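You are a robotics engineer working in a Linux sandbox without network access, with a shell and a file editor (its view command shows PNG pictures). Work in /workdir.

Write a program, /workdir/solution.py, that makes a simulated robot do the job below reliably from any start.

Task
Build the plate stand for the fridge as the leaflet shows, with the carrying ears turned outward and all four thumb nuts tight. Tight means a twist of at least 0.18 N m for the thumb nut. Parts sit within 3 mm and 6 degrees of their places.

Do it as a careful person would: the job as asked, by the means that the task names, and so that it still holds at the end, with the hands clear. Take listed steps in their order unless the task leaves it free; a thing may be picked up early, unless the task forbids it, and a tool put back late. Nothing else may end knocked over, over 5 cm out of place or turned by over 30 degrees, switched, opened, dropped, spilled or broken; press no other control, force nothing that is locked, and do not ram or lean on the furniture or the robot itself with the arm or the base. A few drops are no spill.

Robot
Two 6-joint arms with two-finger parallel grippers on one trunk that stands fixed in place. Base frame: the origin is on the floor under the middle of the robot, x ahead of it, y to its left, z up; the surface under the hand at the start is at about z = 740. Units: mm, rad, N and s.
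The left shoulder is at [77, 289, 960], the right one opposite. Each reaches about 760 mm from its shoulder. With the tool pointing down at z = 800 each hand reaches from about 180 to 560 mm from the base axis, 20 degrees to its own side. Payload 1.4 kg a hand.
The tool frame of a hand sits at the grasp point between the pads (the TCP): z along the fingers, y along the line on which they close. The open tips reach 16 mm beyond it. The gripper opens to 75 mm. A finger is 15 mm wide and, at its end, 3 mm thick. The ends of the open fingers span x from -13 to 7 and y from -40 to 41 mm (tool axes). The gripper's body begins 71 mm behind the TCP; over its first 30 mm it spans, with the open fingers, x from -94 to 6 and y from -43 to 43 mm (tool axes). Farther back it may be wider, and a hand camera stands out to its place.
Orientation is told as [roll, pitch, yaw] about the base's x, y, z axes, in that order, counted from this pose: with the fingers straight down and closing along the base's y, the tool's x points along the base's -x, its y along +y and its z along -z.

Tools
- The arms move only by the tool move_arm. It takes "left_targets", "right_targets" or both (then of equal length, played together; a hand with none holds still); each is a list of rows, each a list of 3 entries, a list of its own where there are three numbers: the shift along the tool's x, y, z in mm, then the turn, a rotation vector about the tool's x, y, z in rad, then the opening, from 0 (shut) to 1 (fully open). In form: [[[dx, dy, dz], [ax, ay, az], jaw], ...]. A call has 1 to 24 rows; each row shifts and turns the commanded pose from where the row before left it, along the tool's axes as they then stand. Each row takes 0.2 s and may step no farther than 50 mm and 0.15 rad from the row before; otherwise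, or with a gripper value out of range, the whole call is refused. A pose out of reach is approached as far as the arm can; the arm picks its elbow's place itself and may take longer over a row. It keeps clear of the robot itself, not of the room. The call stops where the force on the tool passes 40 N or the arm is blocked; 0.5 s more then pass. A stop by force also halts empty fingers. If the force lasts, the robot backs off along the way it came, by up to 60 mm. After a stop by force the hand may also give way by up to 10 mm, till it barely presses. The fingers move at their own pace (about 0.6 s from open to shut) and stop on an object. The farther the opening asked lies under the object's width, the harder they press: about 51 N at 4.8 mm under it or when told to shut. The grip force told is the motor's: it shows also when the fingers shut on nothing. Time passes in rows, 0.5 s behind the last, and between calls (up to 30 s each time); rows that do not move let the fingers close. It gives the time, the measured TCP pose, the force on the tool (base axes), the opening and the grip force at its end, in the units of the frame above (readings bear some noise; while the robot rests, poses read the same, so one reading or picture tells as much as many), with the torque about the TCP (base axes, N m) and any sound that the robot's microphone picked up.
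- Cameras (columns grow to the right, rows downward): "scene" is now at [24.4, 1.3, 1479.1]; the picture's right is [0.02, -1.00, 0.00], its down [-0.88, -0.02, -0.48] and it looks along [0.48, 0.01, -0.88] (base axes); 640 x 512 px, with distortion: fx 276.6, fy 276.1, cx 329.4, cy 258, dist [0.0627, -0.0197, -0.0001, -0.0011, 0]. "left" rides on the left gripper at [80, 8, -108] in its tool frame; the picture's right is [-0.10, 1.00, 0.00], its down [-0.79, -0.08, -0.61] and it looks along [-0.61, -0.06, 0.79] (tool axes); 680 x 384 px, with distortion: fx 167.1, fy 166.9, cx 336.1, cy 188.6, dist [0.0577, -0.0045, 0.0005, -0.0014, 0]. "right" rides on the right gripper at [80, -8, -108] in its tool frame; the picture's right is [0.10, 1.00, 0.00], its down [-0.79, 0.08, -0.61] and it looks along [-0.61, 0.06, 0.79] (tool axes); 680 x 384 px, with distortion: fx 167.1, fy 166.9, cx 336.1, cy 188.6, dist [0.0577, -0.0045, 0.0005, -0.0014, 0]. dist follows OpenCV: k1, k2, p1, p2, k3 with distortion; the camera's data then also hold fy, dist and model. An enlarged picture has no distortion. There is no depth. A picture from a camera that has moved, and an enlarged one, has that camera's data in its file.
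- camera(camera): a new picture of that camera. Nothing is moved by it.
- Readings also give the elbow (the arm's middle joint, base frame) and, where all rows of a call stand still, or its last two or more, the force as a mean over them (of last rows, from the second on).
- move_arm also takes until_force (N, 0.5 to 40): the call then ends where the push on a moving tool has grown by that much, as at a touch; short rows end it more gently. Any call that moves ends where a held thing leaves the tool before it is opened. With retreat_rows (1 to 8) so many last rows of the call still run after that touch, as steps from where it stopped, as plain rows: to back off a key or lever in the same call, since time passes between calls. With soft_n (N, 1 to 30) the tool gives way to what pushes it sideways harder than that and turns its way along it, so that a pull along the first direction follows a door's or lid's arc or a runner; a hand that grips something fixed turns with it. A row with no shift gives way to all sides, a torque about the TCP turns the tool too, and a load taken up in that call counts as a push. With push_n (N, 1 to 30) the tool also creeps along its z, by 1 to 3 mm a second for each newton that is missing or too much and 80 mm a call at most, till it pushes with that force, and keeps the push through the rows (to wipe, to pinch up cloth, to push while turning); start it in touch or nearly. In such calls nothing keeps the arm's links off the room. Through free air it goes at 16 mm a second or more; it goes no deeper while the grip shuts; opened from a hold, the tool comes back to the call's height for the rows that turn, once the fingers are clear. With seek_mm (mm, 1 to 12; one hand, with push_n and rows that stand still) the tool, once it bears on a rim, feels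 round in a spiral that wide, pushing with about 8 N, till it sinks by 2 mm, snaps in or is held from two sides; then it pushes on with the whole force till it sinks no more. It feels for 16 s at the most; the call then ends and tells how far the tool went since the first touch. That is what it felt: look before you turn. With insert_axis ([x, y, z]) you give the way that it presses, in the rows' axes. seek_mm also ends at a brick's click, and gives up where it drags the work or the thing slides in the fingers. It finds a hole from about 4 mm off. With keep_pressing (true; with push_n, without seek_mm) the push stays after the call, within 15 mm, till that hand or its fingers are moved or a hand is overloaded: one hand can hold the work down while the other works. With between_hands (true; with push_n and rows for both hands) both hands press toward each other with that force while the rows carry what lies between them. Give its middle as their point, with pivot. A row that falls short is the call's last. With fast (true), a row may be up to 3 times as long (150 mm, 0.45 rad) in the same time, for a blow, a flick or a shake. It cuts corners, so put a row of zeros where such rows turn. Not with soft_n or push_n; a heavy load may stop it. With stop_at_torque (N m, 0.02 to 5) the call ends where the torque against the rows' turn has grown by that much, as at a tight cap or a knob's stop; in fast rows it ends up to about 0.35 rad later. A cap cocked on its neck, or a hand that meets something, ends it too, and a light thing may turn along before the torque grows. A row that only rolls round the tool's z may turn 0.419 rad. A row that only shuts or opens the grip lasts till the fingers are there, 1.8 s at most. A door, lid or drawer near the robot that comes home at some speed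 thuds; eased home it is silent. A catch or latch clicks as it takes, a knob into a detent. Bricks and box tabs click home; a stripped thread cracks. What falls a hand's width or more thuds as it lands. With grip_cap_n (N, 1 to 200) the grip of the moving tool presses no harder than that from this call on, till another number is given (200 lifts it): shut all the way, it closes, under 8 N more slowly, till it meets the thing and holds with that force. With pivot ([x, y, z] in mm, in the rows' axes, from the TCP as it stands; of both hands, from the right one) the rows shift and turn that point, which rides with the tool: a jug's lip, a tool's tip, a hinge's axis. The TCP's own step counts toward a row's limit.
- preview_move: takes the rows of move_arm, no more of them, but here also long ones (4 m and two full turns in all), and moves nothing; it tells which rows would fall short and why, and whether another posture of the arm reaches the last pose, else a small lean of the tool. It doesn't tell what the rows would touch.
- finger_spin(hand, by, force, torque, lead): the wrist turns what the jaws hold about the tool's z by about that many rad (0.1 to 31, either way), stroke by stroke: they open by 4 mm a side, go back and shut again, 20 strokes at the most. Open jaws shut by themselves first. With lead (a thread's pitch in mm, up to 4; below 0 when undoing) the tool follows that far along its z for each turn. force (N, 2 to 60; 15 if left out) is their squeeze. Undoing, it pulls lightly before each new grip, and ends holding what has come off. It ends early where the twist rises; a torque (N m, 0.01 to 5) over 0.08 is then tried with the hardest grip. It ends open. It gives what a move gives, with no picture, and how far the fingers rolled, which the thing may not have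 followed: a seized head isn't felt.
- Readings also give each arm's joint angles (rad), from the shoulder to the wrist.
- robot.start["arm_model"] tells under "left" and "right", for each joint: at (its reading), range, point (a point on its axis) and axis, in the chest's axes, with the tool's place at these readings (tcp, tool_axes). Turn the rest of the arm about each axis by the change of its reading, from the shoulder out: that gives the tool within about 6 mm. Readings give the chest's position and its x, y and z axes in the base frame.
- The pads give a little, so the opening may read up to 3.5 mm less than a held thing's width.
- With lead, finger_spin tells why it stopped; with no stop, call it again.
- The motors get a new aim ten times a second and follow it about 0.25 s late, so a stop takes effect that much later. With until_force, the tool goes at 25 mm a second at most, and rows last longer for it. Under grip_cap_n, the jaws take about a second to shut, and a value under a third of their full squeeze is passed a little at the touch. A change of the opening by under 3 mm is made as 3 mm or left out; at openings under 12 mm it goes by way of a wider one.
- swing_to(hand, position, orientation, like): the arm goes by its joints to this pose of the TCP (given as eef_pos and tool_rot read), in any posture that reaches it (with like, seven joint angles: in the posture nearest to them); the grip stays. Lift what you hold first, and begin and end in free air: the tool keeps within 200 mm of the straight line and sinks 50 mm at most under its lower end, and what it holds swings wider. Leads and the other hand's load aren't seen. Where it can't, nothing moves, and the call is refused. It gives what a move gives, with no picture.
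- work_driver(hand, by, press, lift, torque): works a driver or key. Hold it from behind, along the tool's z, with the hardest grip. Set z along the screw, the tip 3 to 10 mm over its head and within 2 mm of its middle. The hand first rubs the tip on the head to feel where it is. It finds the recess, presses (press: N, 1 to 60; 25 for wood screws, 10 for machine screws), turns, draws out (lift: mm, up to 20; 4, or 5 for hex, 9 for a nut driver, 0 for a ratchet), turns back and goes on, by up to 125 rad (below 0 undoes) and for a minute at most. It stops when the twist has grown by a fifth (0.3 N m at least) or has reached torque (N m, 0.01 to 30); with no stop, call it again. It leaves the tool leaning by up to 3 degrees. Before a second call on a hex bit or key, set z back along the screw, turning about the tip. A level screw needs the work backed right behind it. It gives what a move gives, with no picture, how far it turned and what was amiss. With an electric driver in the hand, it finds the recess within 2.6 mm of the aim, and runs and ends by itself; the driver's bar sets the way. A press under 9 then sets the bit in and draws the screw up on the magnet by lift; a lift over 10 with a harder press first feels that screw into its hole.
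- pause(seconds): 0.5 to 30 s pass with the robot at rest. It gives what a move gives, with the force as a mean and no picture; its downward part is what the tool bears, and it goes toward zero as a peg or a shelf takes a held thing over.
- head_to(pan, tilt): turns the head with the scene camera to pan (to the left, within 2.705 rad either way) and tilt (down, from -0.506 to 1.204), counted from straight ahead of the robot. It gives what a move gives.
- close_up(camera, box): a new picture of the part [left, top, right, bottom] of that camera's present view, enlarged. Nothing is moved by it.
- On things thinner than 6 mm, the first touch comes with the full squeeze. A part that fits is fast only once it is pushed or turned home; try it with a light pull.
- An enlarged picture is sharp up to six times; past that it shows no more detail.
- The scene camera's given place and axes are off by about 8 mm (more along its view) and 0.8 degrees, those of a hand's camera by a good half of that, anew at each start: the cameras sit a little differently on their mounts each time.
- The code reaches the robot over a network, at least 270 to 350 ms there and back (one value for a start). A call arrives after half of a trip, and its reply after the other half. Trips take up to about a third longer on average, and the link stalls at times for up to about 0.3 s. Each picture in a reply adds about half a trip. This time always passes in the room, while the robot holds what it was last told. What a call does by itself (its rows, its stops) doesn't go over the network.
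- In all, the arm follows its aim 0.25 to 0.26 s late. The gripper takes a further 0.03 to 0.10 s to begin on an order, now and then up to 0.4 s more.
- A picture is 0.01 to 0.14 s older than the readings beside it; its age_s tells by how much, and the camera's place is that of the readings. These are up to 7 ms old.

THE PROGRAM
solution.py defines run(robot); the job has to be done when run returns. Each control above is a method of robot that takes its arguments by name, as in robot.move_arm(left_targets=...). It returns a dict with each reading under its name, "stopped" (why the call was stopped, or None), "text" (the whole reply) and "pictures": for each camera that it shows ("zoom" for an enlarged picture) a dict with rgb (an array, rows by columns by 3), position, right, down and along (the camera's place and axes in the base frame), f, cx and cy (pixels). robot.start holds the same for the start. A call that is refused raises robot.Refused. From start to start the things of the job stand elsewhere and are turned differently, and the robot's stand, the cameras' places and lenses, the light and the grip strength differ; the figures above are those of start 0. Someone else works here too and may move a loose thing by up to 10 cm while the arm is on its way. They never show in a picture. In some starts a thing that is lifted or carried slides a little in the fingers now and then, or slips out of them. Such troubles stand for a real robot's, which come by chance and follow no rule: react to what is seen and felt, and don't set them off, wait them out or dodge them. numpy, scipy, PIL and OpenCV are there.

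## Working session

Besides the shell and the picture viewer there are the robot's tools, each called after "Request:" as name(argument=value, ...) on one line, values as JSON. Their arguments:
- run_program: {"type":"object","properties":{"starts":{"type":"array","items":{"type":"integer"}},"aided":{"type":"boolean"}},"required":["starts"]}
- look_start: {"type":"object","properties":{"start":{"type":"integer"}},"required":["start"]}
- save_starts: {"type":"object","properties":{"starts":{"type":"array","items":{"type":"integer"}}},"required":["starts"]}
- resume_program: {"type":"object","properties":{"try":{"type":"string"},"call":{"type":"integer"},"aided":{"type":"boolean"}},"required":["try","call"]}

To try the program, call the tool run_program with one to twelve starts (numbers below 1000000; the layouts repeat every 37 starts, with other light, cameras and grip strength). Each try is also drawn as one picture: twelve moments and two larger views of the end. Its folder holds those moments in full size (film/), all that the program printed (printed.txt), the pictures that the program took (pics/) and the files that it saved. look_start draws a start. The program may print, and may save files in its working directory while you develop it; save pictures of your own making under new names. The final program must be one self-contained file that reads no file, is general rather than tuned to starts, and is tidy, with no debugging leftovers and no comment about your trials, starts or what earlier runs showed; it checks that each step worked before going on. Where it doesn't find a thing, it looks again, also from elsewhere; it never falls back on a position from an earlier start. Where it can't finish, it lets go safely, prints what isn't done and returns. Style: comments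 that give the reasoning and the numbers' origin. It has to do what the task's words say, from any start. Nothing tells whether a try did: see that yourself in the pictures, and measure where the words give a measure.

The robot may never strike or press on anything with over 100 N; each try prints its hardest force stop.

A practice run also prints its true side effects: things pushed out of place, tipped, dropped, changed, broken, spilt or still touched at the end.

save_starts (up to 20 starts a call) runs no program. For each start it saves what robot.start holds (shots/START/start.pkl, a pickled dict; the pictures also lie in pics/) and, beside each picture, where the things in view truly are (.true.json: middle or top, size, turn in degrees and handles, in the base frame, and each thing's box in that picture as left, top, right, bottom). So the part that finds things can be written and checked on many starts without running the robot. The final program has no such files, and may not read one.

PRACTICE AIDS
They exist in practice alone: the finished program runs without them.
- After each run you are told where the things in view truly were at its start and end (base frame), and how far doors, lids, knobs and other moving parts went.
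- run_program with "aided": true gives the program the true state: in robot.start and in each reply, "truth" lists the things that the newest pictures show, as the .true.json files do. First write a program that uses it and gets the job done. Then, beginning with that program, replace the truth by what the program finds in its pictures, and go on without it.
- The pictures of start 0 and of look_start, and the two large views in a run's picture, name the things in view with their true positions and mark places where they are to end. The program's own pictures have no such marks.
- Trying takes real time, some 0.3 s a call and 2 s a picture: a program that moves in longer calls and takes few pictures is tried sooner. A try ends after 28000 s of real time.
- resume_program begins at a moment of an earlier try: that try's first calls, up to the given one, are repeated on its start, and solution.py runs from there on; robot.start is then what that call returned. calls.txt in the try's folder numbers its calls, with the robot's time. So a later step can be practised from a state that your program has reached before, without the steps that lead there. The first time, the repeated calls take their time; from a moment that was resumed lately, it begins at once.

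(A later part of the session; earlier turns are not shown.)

```bash
cd /workdir && cat p/70_planning.py
```

```text
# ---------------------------------------------------------------------------------- planning

MARGIN = 16.0  # kept from everything on long moves: the arm trails by up to 1 cm, and things are known to 5 mm
SLACK = 0.03  # kept from the joints' ends, so that the commands can lead (rad)
BACK = 65.0  # a hand looks at a part from this far before it takes it
LIFT = 25.0  # a part goes straight up this far, off its peg or rails, before it is carried
HAND_BOX = np.array([(-94, -70, -150), (104, 70, TIP)])
HAND_BALLS = np.array([(-5, 0, -5, 25), (-25, 0, -45, 42), (-44, 0, -90, 62), (35, 0, -118, 25), (88, 0, -118, 32)])


def apart(A, B):
    """How far the hand's ends are moved from one tool pose to another."""
    return norm(put(A, HAND_BOX) - put(B, HAND_BOX), axis=-1).max(-1)


def hand_points(opening, dense=False):
    """The hand's corners in the tool's frame, the fingers' first; if dense, points between them too."""
    groups = [put(Y, s.corners) for s in FINGER for Y in (shift(y=opening / 2), MIRROR @ shift(y=opening / 2))]
    groups += [s.corners for s in PALM]
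    if dense:
        groups = [(a + b) / 2 for g in groups for a, b in itertools.combinations_with_replacement(g, 2)]
    return np.vstack(groups)


def hand_gap(points, opening):
    """How far points in the tool's frame are from the hand, at least."""
    beside = np.column_stack([points[:, 0], abs(points[:, 1]) - opening / 2, points[:, 2]])
    return np.min([(p @ s.planes[:, :3].T + s.planes[:, 3]).max(1)
                   for p, solids in ((beside, FINGER), (points, PALM)) for s in solids], axis=0)


def arm_balls(frames):
    """Balls (n, 8, 4) that cover forearm and wrist, sized from pictures of the arm."""
    elbow, pitch, wrist, tool = (frame[..., :3, 3] for frame in frames)
    centres = [elbow + s * (pitch - elbow) for s in (0, 0.25, 0.5, 0.75, 1)]
    centres += [(pitch + wrist) / 2, wrist, put(frames[2], [(-10, 0, 60)])[..., 0, :]]
    radii = np.broadcast_to([45, 45, 45, 45, 45, 45, 55, 42], tool.shape[:-1] + (8,))
    return np.concatenate([np.stack(centres, -2), radii[..., None]], -1)


def put_balls(T, rows):
    return np.concatenate([put(T, rows[:, :3]), np.broadcast_to(rows[:, 3:], (*T.shape[:-2], len(rows), 1))], -1)


def arms_gap(arms, postures):
    """How far the two arms keep from each other, in postures whose arrays broadcast."""
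    a, b = (np.concatenate([arm_balls(frames), put_balls(frames[3], HAND_BALLS)], -2)
            for frames in (arm.frames(q) for arm, q in zip(arms, postures)))
    a, b = a[..., :, None, :], b[..., None, :, :]
    return (norm(a[..., :3] - b[..., :3], axis=-1) - a[..., 3] - b[..., 3]).min((-1, -2))


def row_of_balls(a, b):
    return np.insert(np.linspace(a, b, int(norm(np.subtract(a, b)) / 12)), 3, 4, axis=1)


class Room:
    """All that an arm has to keep clear of: the furniture, some things, and perhaps the other arm."""

    def __init__(self, chart, things, other=None):
        self.chart = chart
        small = [balls(*thing) for thing in things] + [row_of_balls((153, -420, 889), (153, 420, 889))]
        if chart.leaflet is not None:
            small += [row_of_balls((x, y, TABLE), (x + LEAN * CARD, y, TABLE + CARD)) for x, y in chart.leaflet]
        self.large = np.empty((0, 4))
        if other is not None:
            small.append(np.insert(put(other.pose, hand_points(other.opening, True)), 3, 4, axis=1))
            self.large = arm_balls(other.frames(other.q))
        self.small = np.vstack(small)
        self.tree = cKDTree(self.small[:, :3])

    def furniture_gap(self, points):
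        """How far points are from the robot's plate, the leaflet and what stands beside the table."""
        x, y, z = np.moveaxis(points, -1, 0)
        low, high = self.chart.sides
        gap = np.maximum(PLATE.lo - points, points - PLATE.hi).max(-1)
        # Beyond the table's sides there may be a wall, or someone else's things.
        gap = np.minimum(gap, np.minimum(y - low, high - y) + 15)
        if self.chart.leaflet is not None:
            (x0, y0), (x1, y1) = self.chart.leaflet
            before = x0 + (x1 - x0) * (y - y0) / (y1 - y0) + LEAN * (z - TABLE) - x
            gap = np.minimum(gap, np.max([before, y0 - y, y - y1, z - TABLE - CARD], axis=0))
        if len(self.large):
            gap = np.minimum(gap, (norm(points[..., None, :] - self.large[:, :3], axis=-1) - self.large[:, 3]).min(-1))
        return gap

    def ball_gap(self, rows, floor=True):
        """How far balls (n, k, 4) keep from everything, for each n."""
        centres, radii = rows[..., :3], rows[..., 3]
        distance, nearest = self.tree.query(centres, k=3)
        gap = np.minimum((distance - self.small[nearest, 3]).min(-1), self.furniture_gap(centres))
        if floor:
            gap = np.minimum(gap, centres[..., 2] - self.chart.height(centres))
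        return (gap - radii).min(-1)

    def clearance(self, arm, q, opening, load=None, dig=0.0):
        """How far the arm in postures q (n, 6) keeps from everything, up to 30 mm; -99 out of reach.

        The fingertips may come `dig` mm nearer to the floor than that.
        """
        out = np.full(len(q), -99.0)
        valid = arm.slack(q) > SLACK
        if not valid.any():
            return out
        frames = arm.frames(q[valid])
        T, body, corners = frames[3], arm_balls(frames), hand_points(opening)
        points = put(T, corners)
        floor = points[..., 2] - self.chart.height(points) + dig * (corners[:, 2] > -11)
        gap = np.minimum(np.minimum(floor, self.furniture_gap(points)).min(1), self.ball_gap(body[:, 2:])).clip(None, 30)
        # With the wrist bent and rolled far, the camera comes to the hand's own forearm.
        camera = put(T, PALM[3].corners.mean(0, keepdims=True))
        gap[norm(camera - body[:, 3:5, :3], axis=2).min(1) < 72] = -99
        near = self.small[cKDTree(T[:, :3, 3]).query(self.small[:, :3])[0] < 210]
        local = put(inv(T), near[:, :3])
        n, m = np.nonzero(((local > HAND_BOX[0] - 35) & (local < HAND_BOX[1] + 35)).all(2) & (gap > -5)[:, None])
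        np.minimum.at(gap, n, hand_gap(local[n, m], opening) - near[m, 3])
        if load is not None:
            gap = np.minimum(gap, self.ball_gap(put_balls(T, load)))
        out[valid] = gap
        return out

    def route(self, arm, goal):
        """Postures that lead to the goal posture, by the shortest free way through some raised stops."""
        opening, load = max(arm.opening, arm.jaw), arm.load
        ends = np.array([arm.q, goal])
        poses = arm.frames(ends)[3]
        nodes = list(ends)
        for T in poses:
            outward = np.r_[unit(T[:2, 3] - (60, 300 * arm.sign)), 0]
            for up, inward, pitch in itertools.product((30, 65, 105, 150, 200, 260), (0, 60, 140, -60), (0, 0.5)):
                via = twist(np.r_[0, 0, 0, pitch * np.cross(outward, UP)]) @ T
                via[:3, 3] = T[:3, 3] + up * UP - inward * outward
                nodes.append(arm.solve(via))
            nodes += [arm.solve(T @ shift(z=-back)) for back in (30, 70)]
        nodes = np.array(nodes + [np.r_[end[0], 0, 1.2, 0.5, np.pi / 2, roll] for end in ends for roll in (0, *ends[:, 5])])
        gaps = self.clearance(arm, ends, opening, load)

        def free(q, margin, widening):
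            # Next to its ends a way may be as tight as they are.
            gone = apart(arm.frames(np.nan_to_num(q))[3][:, None], poses)
            needed = np.minimum(margin, (gaps.clip(-20) - 2.5 + widening * gone).min(1))
            return self.clearance(arm, q, opening, load) >= needed

        for room_to_spare in ((MARGIN, 0.2), (MARGIN, 0.06), (0.6 * MARGIN, 0)):
            stops = np.vstack([ends, nodes[2:][free(nodes[2:], *room_to_spare)]])
            cost = norm((stops[:, None] - stops) * [1, 1, 1, 0.6, 0.5, 0.3], axis=2) + 0.25
            checked = set()
            for _ in range(150):
                distance, before = dijkstra(cost, indices=1, return_predecessors=True)
                if np.isinf(distance[0]):
                    break
                way = [0]
                while way[-1] != 1:
                    way.append(before[way[-1]])
                # The legs at the ends are the likeliest to be blocked.
                for i, j in sorted(set(zip(way, way[1:])) - checked, key=min):
                    leg = np.linspace(stops[i], stops[j], 3 + int(abs(stops[i] - stops[j]).max() / 0.025))[1:-1]
                    if not free(leg, *room_to_spare).all():
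                        cost[i, j] = cost[j, i] = np.inf
                        break
                    checked.add((i, j))
                else:
                    return stops[way[1:]]
        return None

    def access(self, arm, T, width, spare=7.0):
        """What it costs to bring the hand, open by `spare` mm a side, to each of the tool poses T,
        and the poses from which to do it: straight back along the fingers, or straight up."""
        cost, before = np.full(len(T), np.inf), T.copy()
        q, opening = arm.solve(T), width + 2 * spare
        gap = self.clearance(arm, q, opening, dig=9)
        index = np.flatnonzero(gap > 0)
        gap = np.minimum(gap[index], self.clearance(arm, q[index], width + spare / 2, dig=9) + 2)
        for extra, direction in ((0, -T[index, :3, 2]), (0.3, UP)):
            way = np.repeat(T[None, index], 4, 0)
            way[..., :3, 3] += np.array([0.15, 0.35, 0.65, 1])[:, None, None] * BACK * direction
            postures = arm.solve(way)
            gaps = self.clearance(arm, postures.reshape(-1, 6), opening, dig=9).reshape(4, -1)
            least = np.minimum(gap, np.minimum(gaps[:3].min(0), gaps[3] - 5))
            reach = np.minimum(arm.slack(postures[3]), arm.slack(q[index]))
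            total = np.where(least > 0, extra + (np.maximum(8 - least, 0) / 3) ** 2 + 1.5 * ramp(reach, 0.25, 0) ** 2, np.inf)
            better = total < cost[index]
            cost[index[better]], before[index[better]] = total[better], way[3, better]
        return cost, before


class Choice:
    """For one arm and each grip of a kind: the least cost, and the tool's poses that go with it."""

    def __init__(self, cost, **poses):
        """The arguments have a first axis of alternatives; the best of them is kept."""
        best, grips = cost.argmin(0), np.arange(cost.shape[1])
        self.cost = cost[best, grips]
        self.poses = {name: value[best, grips] for name, value in poses.items()}

    def __getitem__(self, g):
        return {name: value[g] for name, value in self.poses.items()}


def takes(room, arm, part, grips, letting_go=False, near=None):
    """How an arm can take a resting part by each of the grips, or let go of one that it has put there.

    Tool poses like `near` are preferred.
    """
    X = np.repeat((part.X @ part.kind.same)[:, None], len(grips), 1)
    T = X @ np.array([grip.held if letting_go else grip.pose for grip in grips])
    cost, before = np.full(T.shape[:2], np.inf), T.copy()
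    lifted = arm.slack(arm.solve(shift(z=LIFT) @ T)) > SLACK
    for width in {grip.width for grip in grips}:
        which = lifted & (T[..., 2, 2] < 0.1) & [grip.width == width for grip in grips]
        cost[which], before[which] = room.access(arm, T[which], width)
    # Rails and pegs on the mats show as clutter; a fingertip shouldn't land on any.
    for g, grip in enumerate(grips):
        tips = put(T[:, g], [(x, y * (grip.width / 2 + d), TIP) for x in (-6, 6) for y in (1, -1) for d in (2, 9)])
        cost[:, g] += 3 * (room.chart.read(room.chart.clutter, tips) & (tips[..., 2] < TABLE + 2 * MAT)).mean(1)
        cost[:, g] += grip.cost * (not letting_go)
    for failed in part.failed:
        cost += 4 * ramp(apart(T, failed), 60, 10)
    if near is not None:
        cost += 1.5 * ramp(apart(T, near), 10, 40)
    return Choice(cost, part=X, tool=T, before=before)


def fits(room, arm, kind, stand, place, grips):
    """How an arm can bring a part to its place in the stand. `room` has the stand in it.

    Besides the poses it tells how high over its place the part is clear of all, and from what
    height it has to slide down the rod by itself because the hand can go no lower.
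    """
    upright = kind.same[kind.same[:, 2, 2] > 0]
    X = np.repeat((stand @ place @ upright)[:, None], len(grips), 1)
    T = X @ np.array([grip.held for grip in grips])
    cost, before, (clear, drop) = np.full(T.shape[:2], np.inf), T.copy(), np.zeros((2, *T.shape[:2]))
    top = ROD_TOP - place[2, 3]
    lifts = np.r_[np.arange(0, top, 12), top + 10, top + MARGIN + 6]
    for g, grip in enumerate(grips):
        twin = next(k for k, other in enumerate(grips) if other.width == grip.width and (other.held == grip.held).all())
        if twin < g:
            for table in (cost, T, before, clear, drop):
                table[:, g] = table[:, twin]
        if twin < g or not grip.final:
            continue
        q = arm.solve(np.array([shift(z=lift) for lift in lifts])[:, None] @ T[:, g])
        reach = arm.slack(q)
        turns = np.flatnonzero(reach[len(lifts) // 2 if kind is RING else -2] > SLACK)
        if kind is NUT:  # the wrist has to roll a quarter turn on from there
            rolled = [arm.slack(arm.solve(T[turns, g] @ turn(2, roll))) for roll in (0.5, 1.0, 1.6)]
            turns = turns[np.min(rolled, axis=0) > SLACK]
        if not len(turns):
            continue
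        gaps = room.clearance(arm, q[:, turns].reshape(-1, 6), grip.width + 8).reshape(len(lifts), -1)
        for k, s in enumerate(turns):
            free = np.flatnonzero(gaps[:, k] > -99)
            high = free[-1] if len(free) else 0
            blocked = np.flatnonzero(gaps[:high + 1, k] < (0.5 if kind in (RING, NUT, EAR) else 3))
            low = blocked[-1] + 1 if len(blocked) else 0
            # Only a sleeve may slide, once it is well on its rod, and less far than would make it thud.
            if low == 0 or (kind in (SHORT, LONG) and low <= high and lifts[low] <= min(top - 25, 75)):
                clear[s, g], drop[s, g] = lifts[high], lifts[low]
                cost[s, g] = (lifts[low] / 40) ** 2 + 2 * ramp(reach[low:high + 1, s].min(), 0.25, 0) ** 2 \
                    + (max(8 - gaps[low + 1:high + 1, k].min(initial=8), 0) / 3) ** 2
        possible = np.flatnonzero(np.isfinite(cost[:, g]))
        T[possible, g, 2, 3] += drop[possible, g]
        leave, before[possible, g] = room.access(arm, T[possible, g], grip.width, spare=4)
        cost[possible, g] += 0.3 * leave
    return Choice(cost, part=X, tool=T, before=before, clear=clear, drop=drop)


def on_level_ground(chart, points):
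    """For rows of points: 0 if all lie on the bare table, MAT if all on a clear piece of mat, else NaN."""
    table = morph(chart.table & (1 - chart.mats), cv2.MORPH_ERODE, 5, 5)
    mat = morph(chart.mats & (1 - chart.clutter), cv2.MORPH_ERODE, 7, 7)
    return np.where(chart.read(table, points).all(-1), 0, np.where(chart.read(mat, points).all(-1), MAT, np.nan))


def spots(room, kind, count):
    """Roomy, level places where a part can be put down the right way up, well spread over the table."""
    yaws = around(1) if kind.round else around(12)[:12 // len(kind.same)]
    X = np.array([shift(x, y, TABLE) @ turn(2, yaw) for x in range(220, 560, 20) for y in range(-480, 500, 20) for yaw in yaws])
    core = balls(kind.body, np.eye(4))
    X[:, 2, 3] += on_level_ground(room.chart, put(X, np.vstack([core[:, :3], kind.corners[::3]])))
    X = X[np.isfinite(X[:, 2, 3])]
    gap = room.ball_gap(put_balls(X, core), floor=False)
    X, gap = X[gap > 20], gap[gap > 20]
    # Near the middle both arms reach it.
    appeal, out = np.minimum(gap, 70) - 0.15 * norm(X[:, :2, 3] - (380, 0), axis=1), []
    while len(out) < count and (appeal > -np.inf).any():
        out.append(Part(kind, X[appeal.argmax()]))
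        away = norm(put(X, kind.holes) - put(out[-1].X, kind.holes), axis=-1).max(-1)
        appeal = np.where(away < 50, -np.inf, appeal - 30 * ramp(away, 200, 50))
    return out


class Onward:
    """What it costs to bring a part from a hand to any of its open places, for each arm and grip."""

    STOP = 3.0  # for putting it down and taking it anew
    EASY = 4.0  # a way that costs less than this is taken without looking further

    def __init__(self, room, arms, kind, stand, places):
        self.room, self.arms, self.kind, self.stops = room, arms, kind, None
        self.cost = {arm: np.min([fits(room, arm, kind, stand, place, kind.grips).cost for place in places], axis=0) for arm in arms}

    def allow_stops(self, more):
        """Lets it be put down on the way, twice at most; `stops` gets the places with the cost from there."""
        if self.stops is None:
            places = more + spots(self.room, self.kind, 10)
            down, up = ([{arm: takes(self.room, arm, place, self.kind.grips, letting_go).cost for arm in self.arms}
                         for place in places] for letting_go in (True, False))
            for _ in range(2):
                rest = [self.STOP + min((take[arm] + self.cost[arm]).min() for arm in self.arms) for take in up]
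                self.cost = {arm: np.min([cost, *(d[arm] + r for d, r in zip(down, rest))], axis=0) for arm, cost in self.cost.items()}
            self.stops = [(place, r) for place, r in zip(places, rest) if np.isfinite(r)]


def can_take(room, arms, part):
    return any(np.isfinite(takes(room, arm, part, part.kind.grips).cost).any() for arm in arms)


def viewpoints(room, arm, target, distance):
    """Free postures from which a hand's camera has the target 17 degrees off the fingers' way,
    which is clear of them, and the tool's poses in these."""
    eye = arm.rig.cal.mounts[arm.side][:3, 3] + distance * np.array([-np.sin(0.3), 0, np.cos(0.3)])
    T = shift(*target) @ np.array([turn(2, yaw) @ turn(1, -pitch) @ turn(2, roll) @ DOWN @ shift(*-eye)
                                   for yaw in around(18) for pitch in (0, 0.3, 0.6, 0.9) for roll in (0, 0.8, -0.8)])
    q = arm.solve(T)
    free = (arm.slack(q) > 0.15) & (room.clearance(arm, q, FULL) > MARGIN + 10)
    return q[free], T[free]


def farthest_rod(X):
    """How far the rod that is hardest to reach is from the nearer shoulder's axis, for stands at X."""
    rods = put(X, [(*rod, 0) for rod in RODS])
    return np.hypot(rods[..., 0] - 60, 300 - abs(rods[..., 1])).max(-1)


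# With the fingers straight down, as a nut needs them, a hand gets this far at the rods' tops.
NUT_REACH = 405.0


def stand_goals(chart, parts, here):
    """Better places for the stand, on the bare table: the best first, each with the parts in its way."""
    X = np.array([shift(x, y, TABLE) @ turn(2, yaw_of(here) + yaw) for x in range(280, 440, 10)
                  for y in range(-140, 150, 10) for yaw in np.radians(np.arange(-100, 101, 10))])
    rim = np.array([(x, y, 0) for x in np.linspace(-135, 135, 10) for y in np.linspace(-75, 75, 6)])
    X = X[(on_level_ground(chart, put(X, rim)) == 0) & (farthest_rod(X) < farthest_rod(here) - 15)]
    gaps = np.full((len(X), len(parts) + 1), 99.0)
    for k, part in enumerate(parts):
        core = balls(*part.thing)
        gaps[:, k] = (norm(np.maximum(abs(put(inv(X), core[:, :3])[..., :2]) - (135, 75), 0), axis=-1) - core[:, 3]).min(1)
    far, near = farthest_rod(X), put(X, [(*rod, 0) for rod in RODS])[..., 0].min(1)
    cost = (np.maximum(far - 360, 0) / 40) ** 2 + 10 * (far > NUT_REACH) + (np.maximum(260 - near, 0) / 20) ** 2 \
        + (ramp(gaps, 60, 8) ** 2 + 4 * (gaps < 8)).sum(1)
    while np.isfinite(cost).any():
        best = cost.argmin()
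        yield X[best], [part for part, gap in zip(parts, gaps[best]) if gap < 8]
        cost[norm(put(X, rim[[0, -1]]) - put(X[best], rim[[0, -1]]), axis=-1).max(-1) < 35] = np.inf


def carried(here, goal, lift, shares):
    """The stand's poses, lifted, on the way to the goal."""
    yaw = yaw_of(inv(here) @ goal)
    return np.array([shift(*(s * (goal - here)[:3, 3] + lift * UP)) @ here @ turn(2, s * yaw) for s in shares])


def carry_plan(chart, loose, group, arms, here, goal):
    """How both hands, on two rods that lie diagonally, carry the stand `group` to the goal: the lift,
    and for each arm its tool's poses in the stand's frame (holding, before, after). None if they can't."""
    room, core = Room(chart, loose), np.vstack([balls(body, Y) for body, Y in group])
    # Low over the table, else over the flat parts, else over the standing sleeves.
    lift = next((h for h in (18, 45, 100) if room.ball_gap(put_balls(carried(here, goal, h, np.linspace(0, 1, 19)), core)).min() > 12), None)
    if lift is None:
        return None
    way = np.array([here, *carried(here, goal, lift, np.linspace(0, 1, 7)), goal])
    rooms = [Room(chart, loose + [(body, X @ Y) for body, Y in group]) for X in (here, goal)]
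    filled = max(put(Y, body[0].corners)[:, 2].max() for body, Y in group)
    grips = [(turn(2, yaw) @ Grip((0, 0, z), 8, pitch).pose, (pitch / 60) ** 2 + z / 100) for yaw in around(24)
             for z in (ROD_TOP - 45, ROD_TOP - 9) if z > filled + 6 for pitch in (0, 20, 35, 50, 65)]

    def best_holds(arm, rod):
        G, cost = shift(*rod) @ np.array([G for G, _ in grips]), np.array([c for _, c in grips])
        q = arm.solve(way[:, None] @ G)
        reach = arm.slack(q).min(0)
        cost = cost + 3 * ramp(reach, 0.3, 0) ** 2
        keep = [k for k in cost.argsort() if reach[k] > 0.08][:40]
        G, cost, q = G[keep], cost[keep], q[:, keep]
        cost[room.clearance(arm, q.reshape(-1, 6), 8).reshape(q.shape[:2]).min(0) < MARGIN] = np.inf
        (start, before), (end, after) = (r.access(arm, X @ G, 8) for r, X in zip(rooms, (here, goal)))
        cost += 0.3 * (start + end)
        keep = np.isfinite(cost)
        poses = np.stack([G, inv(here) @ before, inv(goal) @ after], 1)
        return cost[keep], np.concatenate([q, arm.solve(np.array([before, after]))])[:, keep], poses[keep]

    best = np.inf, None
    for rod, opposite in zip(RODS, RODS[::-1]):
        (cost_a, qa, poses_a), (cost_b, qb, poses_b) = best_holds(arms[0], rod), best_holds(arms[1], opposite)
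        if len(cost_a) and len(cost_b):
            # All along the way, and while either hand comes or goes with the other one holding on.
            last = len(way) - 1
            pairs = [(k, k) for k in range(len(way))] + [(0, -2), (-2, 0), (last, -1), (-1, last)]
            gap = np.min([arms_gap(arms, (qa[i, :, None], qb[j, None])) for i, j in pairs], axis=0)
            cost = np.where(gap > 25, cost_a[:, None] + cost_b + 2 * ramp(gap, 70, 25), np.inf)
            i, j = np.unravel_index(cost.argmin(), cost.shape)
            if cost[i, j] < best[0]:
                best = cost[i, j], (lift, dict(zip(arms, (poses_a[i], poses_b[j]))))
    return best[1]
```

```bash
cd /workdir && cat p/60_arms.py
```

```text
# -------------------------------------------------------------------------------------- arms

FULL = 75.0  # the gripper's widest opening


class Trouble(Exception):
    """A step didn't work. The job looks at the table again and goes on from what it sees."""


def read_pose(state, side):
    T = shift(*state[side + "_eef_pos"])
    T[:3, :3] = Rotation.from_euler("xyz", state[side + "_tool_rot"]).as_matrix() @ DOWN[:3, :3]
    return T


def eased(count):
    """Shares of a way for rows that start and end gently."""
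    steps = np.r_[0.5, np.ones(max(0, int(np.ceil(count - 1.2)))), 0.5, 0.2]
    return np.cumsum(steps) / steps.sum()


class Arm:
    """One arm. Its postures are true joint angles: the readings plus the calibration's offsets.

    Friction lets a joint follow only when its command leads by some 10 mrad, and its weight makes
    it sag. So each command is set ahead by both, as learnt from where moves end. Since the joints
    stick and slip, the tool still ends about a millimetre off.
    """

    FRICTION = np.array([0.0055, 0.012, 0.012, 0.012, 0.010, 0.010])
    FINE = np.array([0.0005, 0.0005, 0.0005, 0.001, 0.001, 0.001])  # 0.2 mm at the tool

    def __init__(self, rig, side):
        self.rig, self.side, self.sign = rig, side, SIDES[side]
        self.friction, self.sag, self.way = self.FRICTION.copy(), np.zeros(6), np.ones(6)
        self.aim, self.in_step = self.read, False  # the command, and whether it is exactly known
        self.jaw = FULL
        self.part = self.grip = self.hold = None  # what it holds, by which Grip, and the tool's pose in it

    @property
    def read(self):
        # The pose is told more finely than the joints.
        q = np.delete(self.rig.state[self.side + "_joint angles"], 2)
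        fine = inverse(self.sign, read_pose(self.rig.state, self.side))
        return fine if (abs(fine - q) < 0.005).all() else q

    @property
    def offsets(self):
        return self.rig.cal.part(self.side, 1)

    @property
    def q(self):
        return self.read + self.offsets

    @property
    def pose(self):
        return self.rig.cal.tool(self.side, self.read)

    @property
    def opening(self):
        return self.rig.state[self.side + "_opening"]

    @property
    def load(self):
        """What it holds, as balls in the tool's frame."""
        return None if self.part is None else balls(self.part.kind.body, inv(self.hold))

    def solve(self, T):
        return inverse(self.sign, inv(self.rig.cal.foot(self.side)) @ T)

    def slack(self, q):
        return slack(q - self.offsets)

    def frames(self, q):
        foot = self.rig.cal.foot(self.side)
        return [foot @ frame for frame in links(self.sign, q)]

    def line(self, T, step=15.0):
        """Postures that take the tool straight to T, at most `step` mm a row."""
        here = self.pose
        way = untwist(inv(here) @ T)
        path = self.solve(np.array([here @ twist(s * way) for s in eased(max(norm(way[:3]), 200 * norm(way[3:])) / step)]))
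        if np.isnan(path).any():
            raise Trouble(f"the {self.side} hand's way is out of reach")
        return path

    def sweep(self, postures):
        """Rows through the postures by the joints, at most 40 mm or 0.13 rad each."""
        path = []
        for a, b in zip([self.q, *postures], postures):
            T = forward(self.sign, a + np.linspace(0, 1, 9)[:, None] * (b - a))
            steps = np.array([untwist(step) for step in inv(T[:-1]) @ T[1:]])
            count = 8 * max(norm(steps[:, :3], axis=1).max() / 40, norm(steps[:, 3:], axis=1).max() / 0.13)
            path.extend(a + eased(count)[:, None] * (b - a))

    def commands(self, path):
        """Commands for a path, each joint ahead by its lag; and which joints end it in a good slide."""
        out, at, run = [self.aim], self.read, np.zeros(6)
        for q in path - self.offsets:
            moving = abs(q - at) > self.FINE
            way = np.where(moving, np.sign(q - at), self.way)
            run = run * (way == self.way) + moving * abs(q - at)
            at, self.way = np.where(moving, q, at), way
            out.append(np.where(moving, q + self.sag + way * self.friction, out[-1]).clip(LOW, HIGH))
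        return np.array(out), run > 0.01

    def learn(self, sliding):
        surprise = sliding * np.clip(self.aim - self.read - self.sag - self.way * self.friction, -0.008, 0.008)
        self.sag += 0.35 * surprise
        self.friction += 0.08 * self.way * surprise


class Rig:
    """The robot: its arms, its cameras and their calibration."""

    def __init__(self, robot):
        self.robot, self.state = robot, dict(robot.start)
        self.lenses = robot.start["pictures"]
        self.cal = Calibration({side: inv(read_pose(self.state, side)) @ frame_of(self.lenses[side]) for side in SIDES}, None)
        self.whites = {name: table_colour(picture["rgb"]) for name, picture in self.lenses.items()}
        self.arms = [Arm(self, side) for side in SIDES]

    def other(self, arm):
        return self.arms[arm is self.arms[0]]

    def call(self, tool, **arguments):
        reply = getattr(self.robot, tool)(**arguments)
        self.state.update(reply)
        return reply

    def get_in_step(self, arm):
        """Rows count from the last command. Where that isn't known, one absolute move sets it."""
        if not arm.in_step:
            aim = arm.read
            T = forward(arm.sign, aim)
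            try:
                self.call("swing_to", hand=arm.side, position=T[:3, 3].tolist(), like=np.insert(aim, 2, 0).tolist(),
                          orientation=Rotation.from_matrix((T @ DOWN)[:3, :3]).as_euler("xyz").tolist())
                arm.aim, arm.in_step = aim, True
            except self.robot.Refused:
                pass  # the lags make up for it till the next try

    def send(self, commands, **options):
        """Plays joint commands {arm: (n, 6)}, the present one first, as rows of move_arm."""
        # Long steps are cut up, alike for both arms, to keep under 50 mm and 0.15 rad a row.
        pieces = 1
        for arm, c in commands.items():
            T = forward(arm.sign, c)
            steps = np.array([untwist(step) for step in inv(T[:-1]) @ T[1:]])
            pieces = np.maximum(pieces, np.maximum(norm(steps[:, :3], axis=1) / 47, norm(steps[:, 3:], axis=1) / 0.145))
        marks = np.r_[0, np.concatenate([i + np.arange(1, n + 1) / n for i, n in enumerate(np.ceil(pieces))])]
        commands = {arm: np.column_stack([np.interp(marks, range(len(c)), j) for j in c.T]) for arm, c in commands.items()}
        for first in range(0, len(marks) - 1, 24):
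            for arm, c in commands.items():
                T = forward(arm.sign, c[first:first + 25])
                options[arm.side + "_targets"] = [[x[:3].tolist(), x[3:].tolist(), arm.jaw / FULL]
                                                  for x in map(untwist, inv(T[:-1]) @ T[1:])]
                arm.aim = c[first:first + 25][-1]
            stopped = self.call("move_arm", **options)["stopped"]
            if stopped:
                for arm in commands:
                    arm.aim, arm.in_step = arm.read, False
                raise Trouble(f"a move was stopped: {stopped}")

    def follow(self, paths, free=False):
        """Moves arms along paths {arm: postures} of equal length; `free` says that they end in free air."""
        plans = {arm: arm.commands(path) for arm, path in paths.items()}
        self.send({arm: np.vstack([c, c[-1]]) for arm, (c, _) in plans.items()})
        for arm, (_, sliding) in plans.items():
            arm.learn(sliding & free)

    def set_jaws(self, openings):
        for arm, opening in openings.items():
            arm.jaw = float(np.clip(opening, 0, FULL))
        self.send({arm: np.array([arm.aim] * 2) for arm in openings})

    def overview(self):
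        """The table in three enlarged pictures of the head camera: x from 145 to 800, y to 700 either way."""
        lens = self.lenses["scene"]
        tiles = []
        for middle in (-0.56, 0, 0.56):
            box = lens["f"] * np.array([middle - 0.42, -0.27, middle + 0.42, 0.402]) + [lens["cx"], lens["cy"]] * 2
            tiles.append(self.call("close_up", camera="scene", box=box.tolist())["pictures"]["zoom"])
        if self.cal.head is None:
            self.cal.head = frame_of(tiles[0])
        return mosaic(tiles)

    def scene_view(self, picture):
        hands = [thing for arm in self.arms for thing in hand_at(arm.pose, arm.opening)]
        return View(picture, self.cal.camera("scene"), self.whites["scene"], [([PLATE], np.eye(4)), *hands])

    def snap(self, arm, box):
        return self.call("close_up", camera=arm.side, box=[float(edge) for edge in box])["pictures"]["zoom"]

    def hand_view(self, arm, picture):
        return View(picture, self.cal.camera(arm.side, arm.read), self.whites[arm.side], hand_at(arm.pose, arm.opening))

    def look(self, arm, points, narrowest=150):
        """An enlarged view, from a hand's camera, of as many of the points as it can show."""
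        lens = self.lenses[arm.side]
        size = np.array(lens["rgb"].shape[1::-1])
        local = put(inv(self.cal.camera(arm.side, arm.read)), points)
        flat = (local[:, :2] / np.maximum(local[:, 2:], 10)).clip(-1.05, 1.05)
        half = max(narrowest / 2, ((np.ptp(flat, axis=0) * lens["f"] / 2 + 8) * size[0] / size).max()) * size / size[0]
        middle = (flat.min(0) + flat.max(0)) / 2
        middle = middle * (1 + lens["dist"][0] * middle @ middle) * lens["f"] + [lens["cx"], lens["cy"]]
        half = np.minimum(half, size / 2)
        middle = middle.clip(half, size - half)
        return self.hand_view(arm, self.snap(arm, [*(middle - half), *(middle + half)]))
```

```bash
cd /workdir && cat p/10_geometry.py p/20_shapes.py
```

```text
"""Builds the plate stand: ring, short sleeves, bars, long sleeves, bars, ears, thumb nuts.

Parts are found by fitting their outlines in the pictures. A small planner picks arm and grip
for each of them, with a stop to change the grip where no single one will do. Just over its
place, the part and the stand are measured in the same hand picture, so that the arm's own
errors drop out. Units are mm, rad and N; a pose is a 4 x 4 matrix.
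"""
import itertools
import re

import cv2
import numpy as np
from scipy.sparse.csgraph import dijkstra
from scipy.spatial import ConvexHull, cKDTree
from scipy.spatial.transform import Rotation

# ---------------------------------------------------------------------------------- geometry

TABLE = 740.0
SIDES = {"left": 1.0, "right": -1.0}
UP = np.array([0.0, 0.0, 1.0])
DOWN = np.diag([-1.0, 1.0, -1.0, 1.0])  # the tool with its fingers straight down
norm = np.linalg.norm


def unit(v):
    return np.asarray(v, float) / norm(v, axis=-1, keepdims=True)


def shift(x=0.0, y=0.0, z=0.0):
    T = np.eye(4)
    T[:3, 3] = x, y, z
    return T


def turn(axis, angle):
    """Turn about coordinate axis 0, 1 or 2; an array of angles gives an array of poses."""
    angle = np.asarray(angle, float)
    T = np.tile(np.eye(4), angle.shape + (1, 1))
    i, j = (axis + 1) % 3, (axis + 2) % 3
    T[..., i, i] = T[..., j, j] = np.cos(angle)
    T[..., j, i] = np.sin(angle)
    T[..., i, j] = -np.sin(angle)
    return T


def inv(T):
    out = T.copy()
    out[..., :3, :3] = np.swapaxes(T[..., :3, :3], -1, -2)
    out[..., :3, 3] = -(out[..., :3, :3] @ T[..., :3, 3:])[..., 0]
    return out


def put(T, points):
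    """Points (n, 3) moved by one pose or by each of an array of poses."""
    moved = np.asarray(points, float) @ np.swapaxes(T[..., :3, :3], -1, -2)
    return moved + (T[..., None, :3, 3] if moved.ndim > 1 else T[:3, 3])


def twist(x):
    """Pose from a shift x[:3] and a rotation vector x[3:]."""
    T = shift(*x[:3])
    T[:3, :3] = cv2.Rodrigues(np.array(x[3:], float))[0]
    return T


def untwist(T):
    return np.r_[T[:3, 3], Rotation.from_matrix(T[:3, :3]).as_rotvec()]


def angle_between(A, B):
    return norm(untwist(inv(A) @ B)[3:])


def tilt_of(T):
    return np.arccos(np.clip(T[2, 2], -1, 1))


def yaw_of(T):
    return np.arctan2(T[1, 0], T[0, 0])


def around(count):
    return np.arange(count) * 2 * np.pi / count


# -------------------------------------------------------------------------------- kinematics
# Link lengths and joint ranges are those of robot.start["arm_model"], in closed form.

LOW = np.array([-2.583, -1.536, 0.035, -1.536, 0.035, -2.059])
HIGH = np.array([3.019, 2.059, 3.054, 1.536, 3.107, 2.059])
UPPER_ARM, FOREARM, WRIST_LINK = 264.0, np.hypot(245, 60), 74.05
STRAIGHT = np.arctan2(60, 245)  # the elbow's reading when the arm is stretched
TCP = np.array([44.0, 0.0, 166.3])  # from the wrist point, in tool axes
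FLANGE = turn(1, np.pi / 2) @ shift(*TCP)


def links(sign, q):
    """Frames of the elbow, the wrist's pitch joint, the wrist point and the tool."""
    q = np.moveaxis(q, -1, 0)
    shoulder = shift(60, 300 * sign, 960) @ turn(2, -sign * q[0]) @ shift(20) @ turn(1, q[1])
    elbow = shoulder @ shift(z=UPPER_ARM) @ turn(1, q[2] - np.pi / 2)
    pitch = elbow @ shift(245, 0, 60) @ turn(1, q[3])
    wrist = pitch @ shift(WRIST_LINK)
    tool = wrist @ turn(2, sign * (q[4] - np.pi / 2)) @ turn(0, -sign * q[5]) @ FLANGE
    return elbow, pitch, wrist, tool


def forward(sign, q):
    return links(sign, q)[3]


def inverse(sign, T):
    """Joint angles (elbow up) for one tool pose or an array of them; NaN where out of reach."""
    w = T[..., :3, 3] - T[..., :3, :3] @ TCP - [60, 300 * sign, 960]
    azimuth = np.arctan2(w[..., 1], w[..., 0])
    L = turn(2, -azimuth) @ T
    lean = np.arcsin(np.clip(L[..., 1, 2], -1, 1))
    pitch = np.arctan2(-L[..., 2, 2], L[..., 0, 2])
    M = turn(2, -lean) @ turn(1, -pitch) @ L
    x = np.hypot(w[..., 0], w[..., 1]) - 20 - WRIST_LINK * np.cos(pitch)
    h = w[..., 2] + WRIST_LINK * np.sin(pitch)
    c = (x * x + h * h - UPPER_ARM ** 2 - FOREARM ** 2) / (2 * UPPER_ARM * FOREARM)
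    bend = np.arccos(np.where(abs(c) < 1, c, np.nan))
    lift = np.arctan2(x, h) - np.arctan2(FOREARM * np.sin(bend), UPPER_ARM + FOREARM * np.cos(bend))
    elbow = bend + STRAIGHT
    return np.stack([-sign * azimuth, lift, elbow, pitch - lift - elbow + np.pi / 2,
                     np.pi / 2 + sign * lean, -sign * np.arctan2(M[..., 2, 1], M[..., 1, 1])], -1)


def slack(q):
    """How far a posture keeps from the joints' ends and from a stretched elbow (rad)."""
    ends = np.minimum(q - LOW, HIGH - q).min(-1)
    return np.nan_to_num(np.minimum(ends, (q[..., 2] - STRAIGHT - 0.25) / 2), nan=-1)


# ------------------------------------------------------------------------------------ shapes
# A body is a list of boxes and tubes. Each tells its edges as seen from an eye (points,
# tangents), what it hides, spots where its colour shows, and a core of balls for collisions.

def circle(centre, radius, step):
    a = around(max(10, int(2 * np.pi * radius / step)))
    out = np.column_stack([np.cos(a), np.sin(a), 0 * a])
    return np.add(centre, radius * out), np.cross(UP, out), out


def spread(lo, hi, step):
    """The middles of pieces about one step long from lo to hi."""
    n = max(1, int((hi - lo) / step))
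    return lo + (np.arange(n) + 0.5) * (hi - lo) / n


class Hull:
    """The convex solid round some corners."""

    def __init__(self, corners):
        self.corners = np.array(corners, float)
        self.planes = np.unique(ConvexHull(self.corners).equations.round(6), axis=0)

    def hides(self, eye, points, grow):
        rate = (points - eye) @ self.planes[:, :3].T
        t = (grow - self.planes @ np.r_[eye, 1]) / np.where(abs(rate) < 1e-9, 1e-9, rate)
        return np.where(rate <= -1e-9, t, 0).max(1).clip(0) < np.where(rate > -1e-9, t, 1).min(1).clip(None, 1)


class Box(Hull):
    def __init__(self, lo, hi, colour="", holes=()):
        super().__init__(list(itertools.product(*zip(lo, hi))))
        self.lo, self.hi, self.colour, self.holes = np.array(lo, float), np.array(hi, float), colour, holes
        self.ball = r = (self.hi - self.lo).min() / 2
        rows = [np.linspace(a + r, b - r, 1 + int(np.ceil((b - a - 2 * r) / max(2 * r, 9)))) for a, b in zip(lo, hi)]
        self.core = np.array(list(itertools.product(*rows)))
        self.spots = np.array(list(itertools.product(*[spread(a, b, 13) for a, b in zip(lo, hi)])))

    def edges(self, eye, step):
        for a in range(3):
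            b, c = (a + 1) % 3, (a + 2) % 3
            along = spread(self.lo[a], self.hi[a], step)
            for (vb, sb), (vc, sc) in itertools.product(*[((self.lo[k], -1), (self.hi[k], 1)) for k in (b, c)]):
                if (eye[b] - vb) * sb > 0 or (eye[c] - vc) * sc > 0:
                    points = np.empty((len(along), 3))
                    points[:, a], points[:, b], points[:, c] = along, vb, vc
                    yield points, np.tile(np.eye(3)[a], (len(along), 1))
        for x, y, r in self.holes:
            yield circle((x, y, self.hi[2] if eye[2] > self.hi[2] else self.lo[2]), r, step / 2)[:2]


class Tube:
    """Upright round thing. `rims` names the ends (-1 foot, 1 top) that show as an edge."""

    def __init__(self, z0, z1, radius, bore=0.0, colour="", at=(0, 0), rims=(-1, 1), chamfer=0.0):
        self.at, self.z0, self.z1, self.radius, self.bore = np.array(at, float), z0, z1, radius, bore
        self.colour, self.rims, self.chamfer, self.mouth = colour, rims, chamfer, bore + chamfer
        self.corners = np.vstack([circle((*at, z), radius, radius / 3)[0] for z in (z0, z1)])
        if radius < 10:
            self.ball = radius
            ends = min(radius / 2, (z1 - z0) / 2)
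            heights = np.linspace(z0 + ends, z1 - ends, 1 + int((z1 - z0) / max(radius, 7)))
            self.core = np.array([(*at, z) for z in heights])
        else:
            self.ball = min(radius - bore, z1 - z0) / 2
            heights = np.unique([z0 + self.ball, z1 - self.ball])
            self.core = np.vstack([circle((*at, z), radius - self.ball, 9)[0] for z in heights])
        # From above, the middle is the dark bore; so the spots lie in the wall.
        wall = (radius + bore) / 2
        self.spots = np.vstack([circle((*at, z), wall, 13)[0] for z in spread(z0, z1, 13)])

    def edges(self, eye, step):
        away = eye[:2] - self.at
        if norm(away) > self.radius:
            z = spread(self.z0, self.z1, step)
            for a in np.arctan2(away[1], away[0]) + np.arccos(self.radius / norm(away)) * np.array([1, -1]):
                side = self.at + self.radius * np.array([np.cos(a), np.sin(a)])
                yield np.column_stack([np.tile(side, (len(z), 1)), z]), np.tile(UP, (len(z), 1))
        for end in self.rims:
            z = self.z1 if end > 0 else self.z0
            points, tangents, out = circle((*self.at, z), self.radius, min(step, self.radius / 3))
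            facing = (eye[2] - z) * end > 0
            seen = facing | (((eye - points) * out).sum(1) > 0)
            yield points[seen], tangents[seen]
            if self.bore and facing:
                yield circle((*self.at, z), self.mouth, min(step, self.bore / 3))[:2]
            if self.chamfer and facing:
                # The bore's near end, and what shows of its far end through that.
                near, far = (z - end * depth for depth in (self.chamfer, self.z1 - self.z0 - self.chamfer))
                yield circle((*self.at, near), self.bore, min(step, self.bore / 3))[:2]
                points, tangents, _ = circle((*self.at, far), self.bore, min(step, self.bore / 3))
                seen = norm((eye + (points - eye) * (near - eye[2]) / (far - eye[2]))[:, :2] - self.at, axis=1) < self.bore
                yield points[seen], tangents[seen]

    def hides(self, eye, points, grow):
        ray, e = points - eye, eye[:2] - self.at
        a, b = (ray[:, :2] ** 2).sum(1) + 1e-12, ray[:, :2] @ e

        def inside(r):
            w = np.sqrt(np.maximum(b * b - a * (e @ e - r * r), 0))
            return (-b - w) / a, (-b + w) / a

        dz = np.where(abs(ray[:, 2]) < 1e-9, 1e-9, ray[:, 2])
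        ta, tb = (self.z0 - grow - eye[2]) / dz, (self.z1 + grow - eye[2]) / dz
        t0, t1 = inside(self.radius + grow)
        t0, t1 = np.maximum(t0, np.minimum(ta, tb)).clip(0), np.minimum(t1, np.maximum(ta, tb)).clip(None, 1)
        if not self.bore:
            return t0 < t1
        u0, u1 = inside(self.mouth - grow)
        return (t0 < t1) & ~((u0 <= t0) & (u1 >= t1))


def balls(body, X):
    """The core of a body at pose X as rows of x, y, z, radius."""
    return np.vstack([np.column_stack([put(X, s.core), np.full(len(s.core), s.ball)]) for s in body])


# The hand in tool axes. Tip and body sizes are given with the robot; the fingers' flare and
# the camera on its stalk were measured in pictures of the hand. A finger's y counts from its
# inner face.
TIP = 16.0
FINGER = [Hull([(x, y, z) for z, back, thick in rows for x in (back, 7) for y in (0, thick)])
          for rows in (((TIP, -7, 3), (-10, -22, 9)), ((-10, -22, 9), (-35, -52, 20)),
                       ((-35, -52, 20), (-52, -94, 29), (-62, -94, 29)))]
PALM = [Box((-94, -43, -105), (6, 43, -62)), Box((-75, -31, -150), (-13, 31, -105)),
        Box((-13, -16, -126), (76, 16, -112)), Box((71, -22, -135), (104, 22, -102))]
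PLATE = Box((-300, -420, 860), (157, 420, 893))  # the robot's mounting plate, in the base frame
MIRROR = np.diag([1.0, -1.0, 1.0, 1.0])


def hand_at(T, opening):
    """The hand as a list of (body, pose)."""
    return [(PALM[:2], T), (FINGER, T @ shift(y=opening / 2)), (FINGER, T @ MIRROR @ shift(y=opening / 2))]


# ------------------------------------------------------------------------------------- parts
# All sizes were measured in enlarged pictures. A part's origin is the middle of its underside
# as it sits in the stand; the stand's is on the table under the middle of the board.

class Grip:
    """A way to hold a part: the tool's pose in the part's frame, and the width that is held.

    The pads' middle, 7 mm short of the tips, comes to `point`. `pitch` tips the tool about the
    closing line (above 0: the camera goes down), `lean` about the part's x; the jaws take the
    lean out again as they shut, so `held` is the tool's pose from then on. Only a `final` grip
    can put the part in its place.
    """

    def __init__(self, point, width, pitch=0, lean=0, flip=False, cost=0.0, final=True):
        self.pose, self.held = (shift(*point) @ turn(2, np.pi * flip) @ turn(0, np.radians(a))
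                                @ turn(1, -np.radians(pitch)) @ DOWN @ shift(z=7 - TIP) for a in (lean, 0))
        self.width, self.final = width, final
        self.cost = cost + (pitch / 45) ** 2 + abs(lean) / 5

    def as_held(self, hold):
        """This grip as it has turned out."""
        grip = Grip((0, 0, 0), self.width, final=self.final)
        grip.pose = grip.held = hold
        return grip


class Kind:
    """A kind of part. `same` lists turns that change nothing, `rests` how it may lie."""

    def __init__(self, name, body, same, rests, grips, holes=((0, 0),)):
        self.name, self.body, self.same, self.rests, self.grips = name, body, np.array(same), rests, grips
        self.holes = np.array([(x, y, 0.0) for x, y in holes])
        self.corners = np.vstack([s.corners for s in body])
        self.middle = (self.corners.min(0) + self.corners.max(0)) / 2
        self.size = norm(self.corners - self.middle, axis=1).max()
        self.round = len(self.same) > 2

    def centre(self, X):
        return put(X, self.middle)

    def bottom(self, X):
        return put(X, self.corners)[:, 2].min()

    def resting(self, R, xy, floor):
        """The pose with turn R that has its middle over xy and its lowest point on the floor."""
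        return shift(*(xy[:2] - self.centre(R)[:2]), floor - self.bottom(R)) @ R


def tipped(axis, degrees, count):
    return list(turn(2, around(count)) @ turn(axis, np.radians(degrees)))


def sleeve(name, length, colour):
    over = shift(z=length) @ turn(1, np.pi)
    grips = [Grip((0, 0, z), 18, pitch, cost=cost) for z, cost in ((length - 15, 0), (length / 2, 0.5))
             for pitch in (-25, -12, 0, 15, 28, 40, 50, 60, 75, 90)]
    return Kind(name, [Tube(0, length, 9, 4.5, colour, chamfer=1.2)], [*turn(2, around(24)), *(turn(2, around(24)) @ over)],
                [np.eye(4)] + tipped(1, 90, 24)[:12], grips)


ROD_X, ROD_Y, ROD_TOP, BOARD_TOP, BOSS_TOP = 120.0, 45.0, 192.0, 18.0, 23.0
RODS = [(x * ROD_X, y * ROD_Y) for x in (1, -1) for y in (1, -1)]
HOLE = 4.8  # radius of the holes in bars and ears

# Board and boss have rounded edges, which show 2 mm lower than their tops.
STAND = Kind("base", [Box((-134.7, -74.6, 4.2), (134.7, 74.6, BOARD_TOP - 2), "pine"),
                      Tube(BOARD_TOP - 2, BOSS_TOP - 1.8, 50.8, 0, "grey", rims=(1,))]
             + [Tube(*size, at=rod, rims=rims) for rod in RODS
                for size, rims in (((BOARD_TOP, ROD_TOP - 1, 3.9), ()), ((ROD_TOP - 1, ROD_TOP, 3.1), (1,)))],
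             turn(2, around(2)), tipped(0, 0, 72)[:36], [])
RING = Kind("ring", [Tube(0, 14, 60, 52, "green")], [*turn(2, around(24)), *(turn(2, around(24)) @ shift(z=14) @ turn(1, np.pi))],
            [np.eye(4)], [Grip((0, 56, 14), 8, pitch, flip=flip) for flip in (0, 1) for pitch in (0, 15)])
SHORT = sleeve("short sleeve", 58, "white")
LONG = sleeve("long sleeve", 78, "black")
BAR = Kind("bar", [Box((-135, -12, 0), (135, 12, 10), "wood", [(x, 0, HOLE) for x in (ROD_X, -ROD_X)]),
                   Box((-55, -7, 10), (55, 7, 11), "green")],
           turn(2, around(2)), tipped(0, 0, 60)[:30] + tipped(0, 180, 60)[:30] + tipped(0, 90, 60),
           [Grip((x, 0, 8.5), 24, pitch, lean, cost=abs(x) / 50, final=abs(x) < 60)
            for x in (0, 20, -20, 55, -55, 95, -95) for pitch in (-25, -12, 0, 12, 25, 42)
            for lean in ((0, 7, -7, 14, -14) if abs(x) != 20 else (0,))],
           [(ROD_X, 0), (-ROD_X, 0)])
EAR = Kind("ear", [Box((-57, -12, 0), (57, 12, 4), "green", [(x, 0, HOLE) for x in (ROD_Y, -ROD_Y)]),
                   Box((-24, 12, 0), (24, 28.3, 4), "green"), Box((-24, 28.3, 0), (24, 32, 15.5), "green")],
           [np.eye(4)], tipped(0, 0, 36) + tipped(0, 164, 36),
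           [Grip((x, y, 6), width, pitch, flip=flip, cost=cost) for flip in (0, 1) for pitch in (-20, 0, 15, 28, 40)
            for x, y, width, cost in ((0, 10, 44, 0), (12, 10, 44, 0.5), (-12, 10, 44, 0.5))],
           [(ROD_Y, 0), (-ROD_Y, 0)])
NUT = Kind("thumb nut", [Tube(6, 15, 13.1, 4.35, "steel"), Tube(0, 6, 7.5, 4.35, "steel", rims=(-1,))],
           turn(2, around(24)),
           [np.eye(4), turn(1, np.pi)] + [R for tilt, n in ((22, 8), (45, 12), (68, 16), (90, 16)) for R in tipped(1, tilt, n)],
           [Grip((0, 0, 10.5), 26.5, pitch, final=pitch == 0) for pitch in (-45, -30, -15, 0, 15, 30, 45, 58)])
KIT = {RING: 1, SHORT: 4, BAR: 4, LONG: 4, EAR: 2, NUT: 4}

# The leaflet's steps 2 to 8: the kind of part, and its places in the stand's frame. Each layer
# lies on the one before. An ear's lip is on its +y side, which has to point away from the middle.
LOWER_BARS = BOARD_TOP + 58
UPPER_BARS = LOWER_BARS + 10 + 78
STEPS = [(RING, [shift(z=BOARD_TOP)]),
         (SHORT, [shift(*rod, BOARD_TOP) for rod in RODS]),
         (BAR, [shift(0, y, LOWER_BARS) for y in (ROD_Y, -ROD_Y)]),
         (LONG, [shift(*rod, LOWER_BARS + 10) for rod in RODS]),
         (BAR, [shift(0, y, UPPER_BARS) for y in (ROD_Y, -ROD_Y)]),
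         (EAR, [shift(end * ROD_X, 0, UPPER_BARS + 10) @ turn(2, -end * np.pi / 2) for end in (1, -1)]),
         (NUT, [shift(*rod, UPPER_BARS + 14) for rod in RODS])]
```

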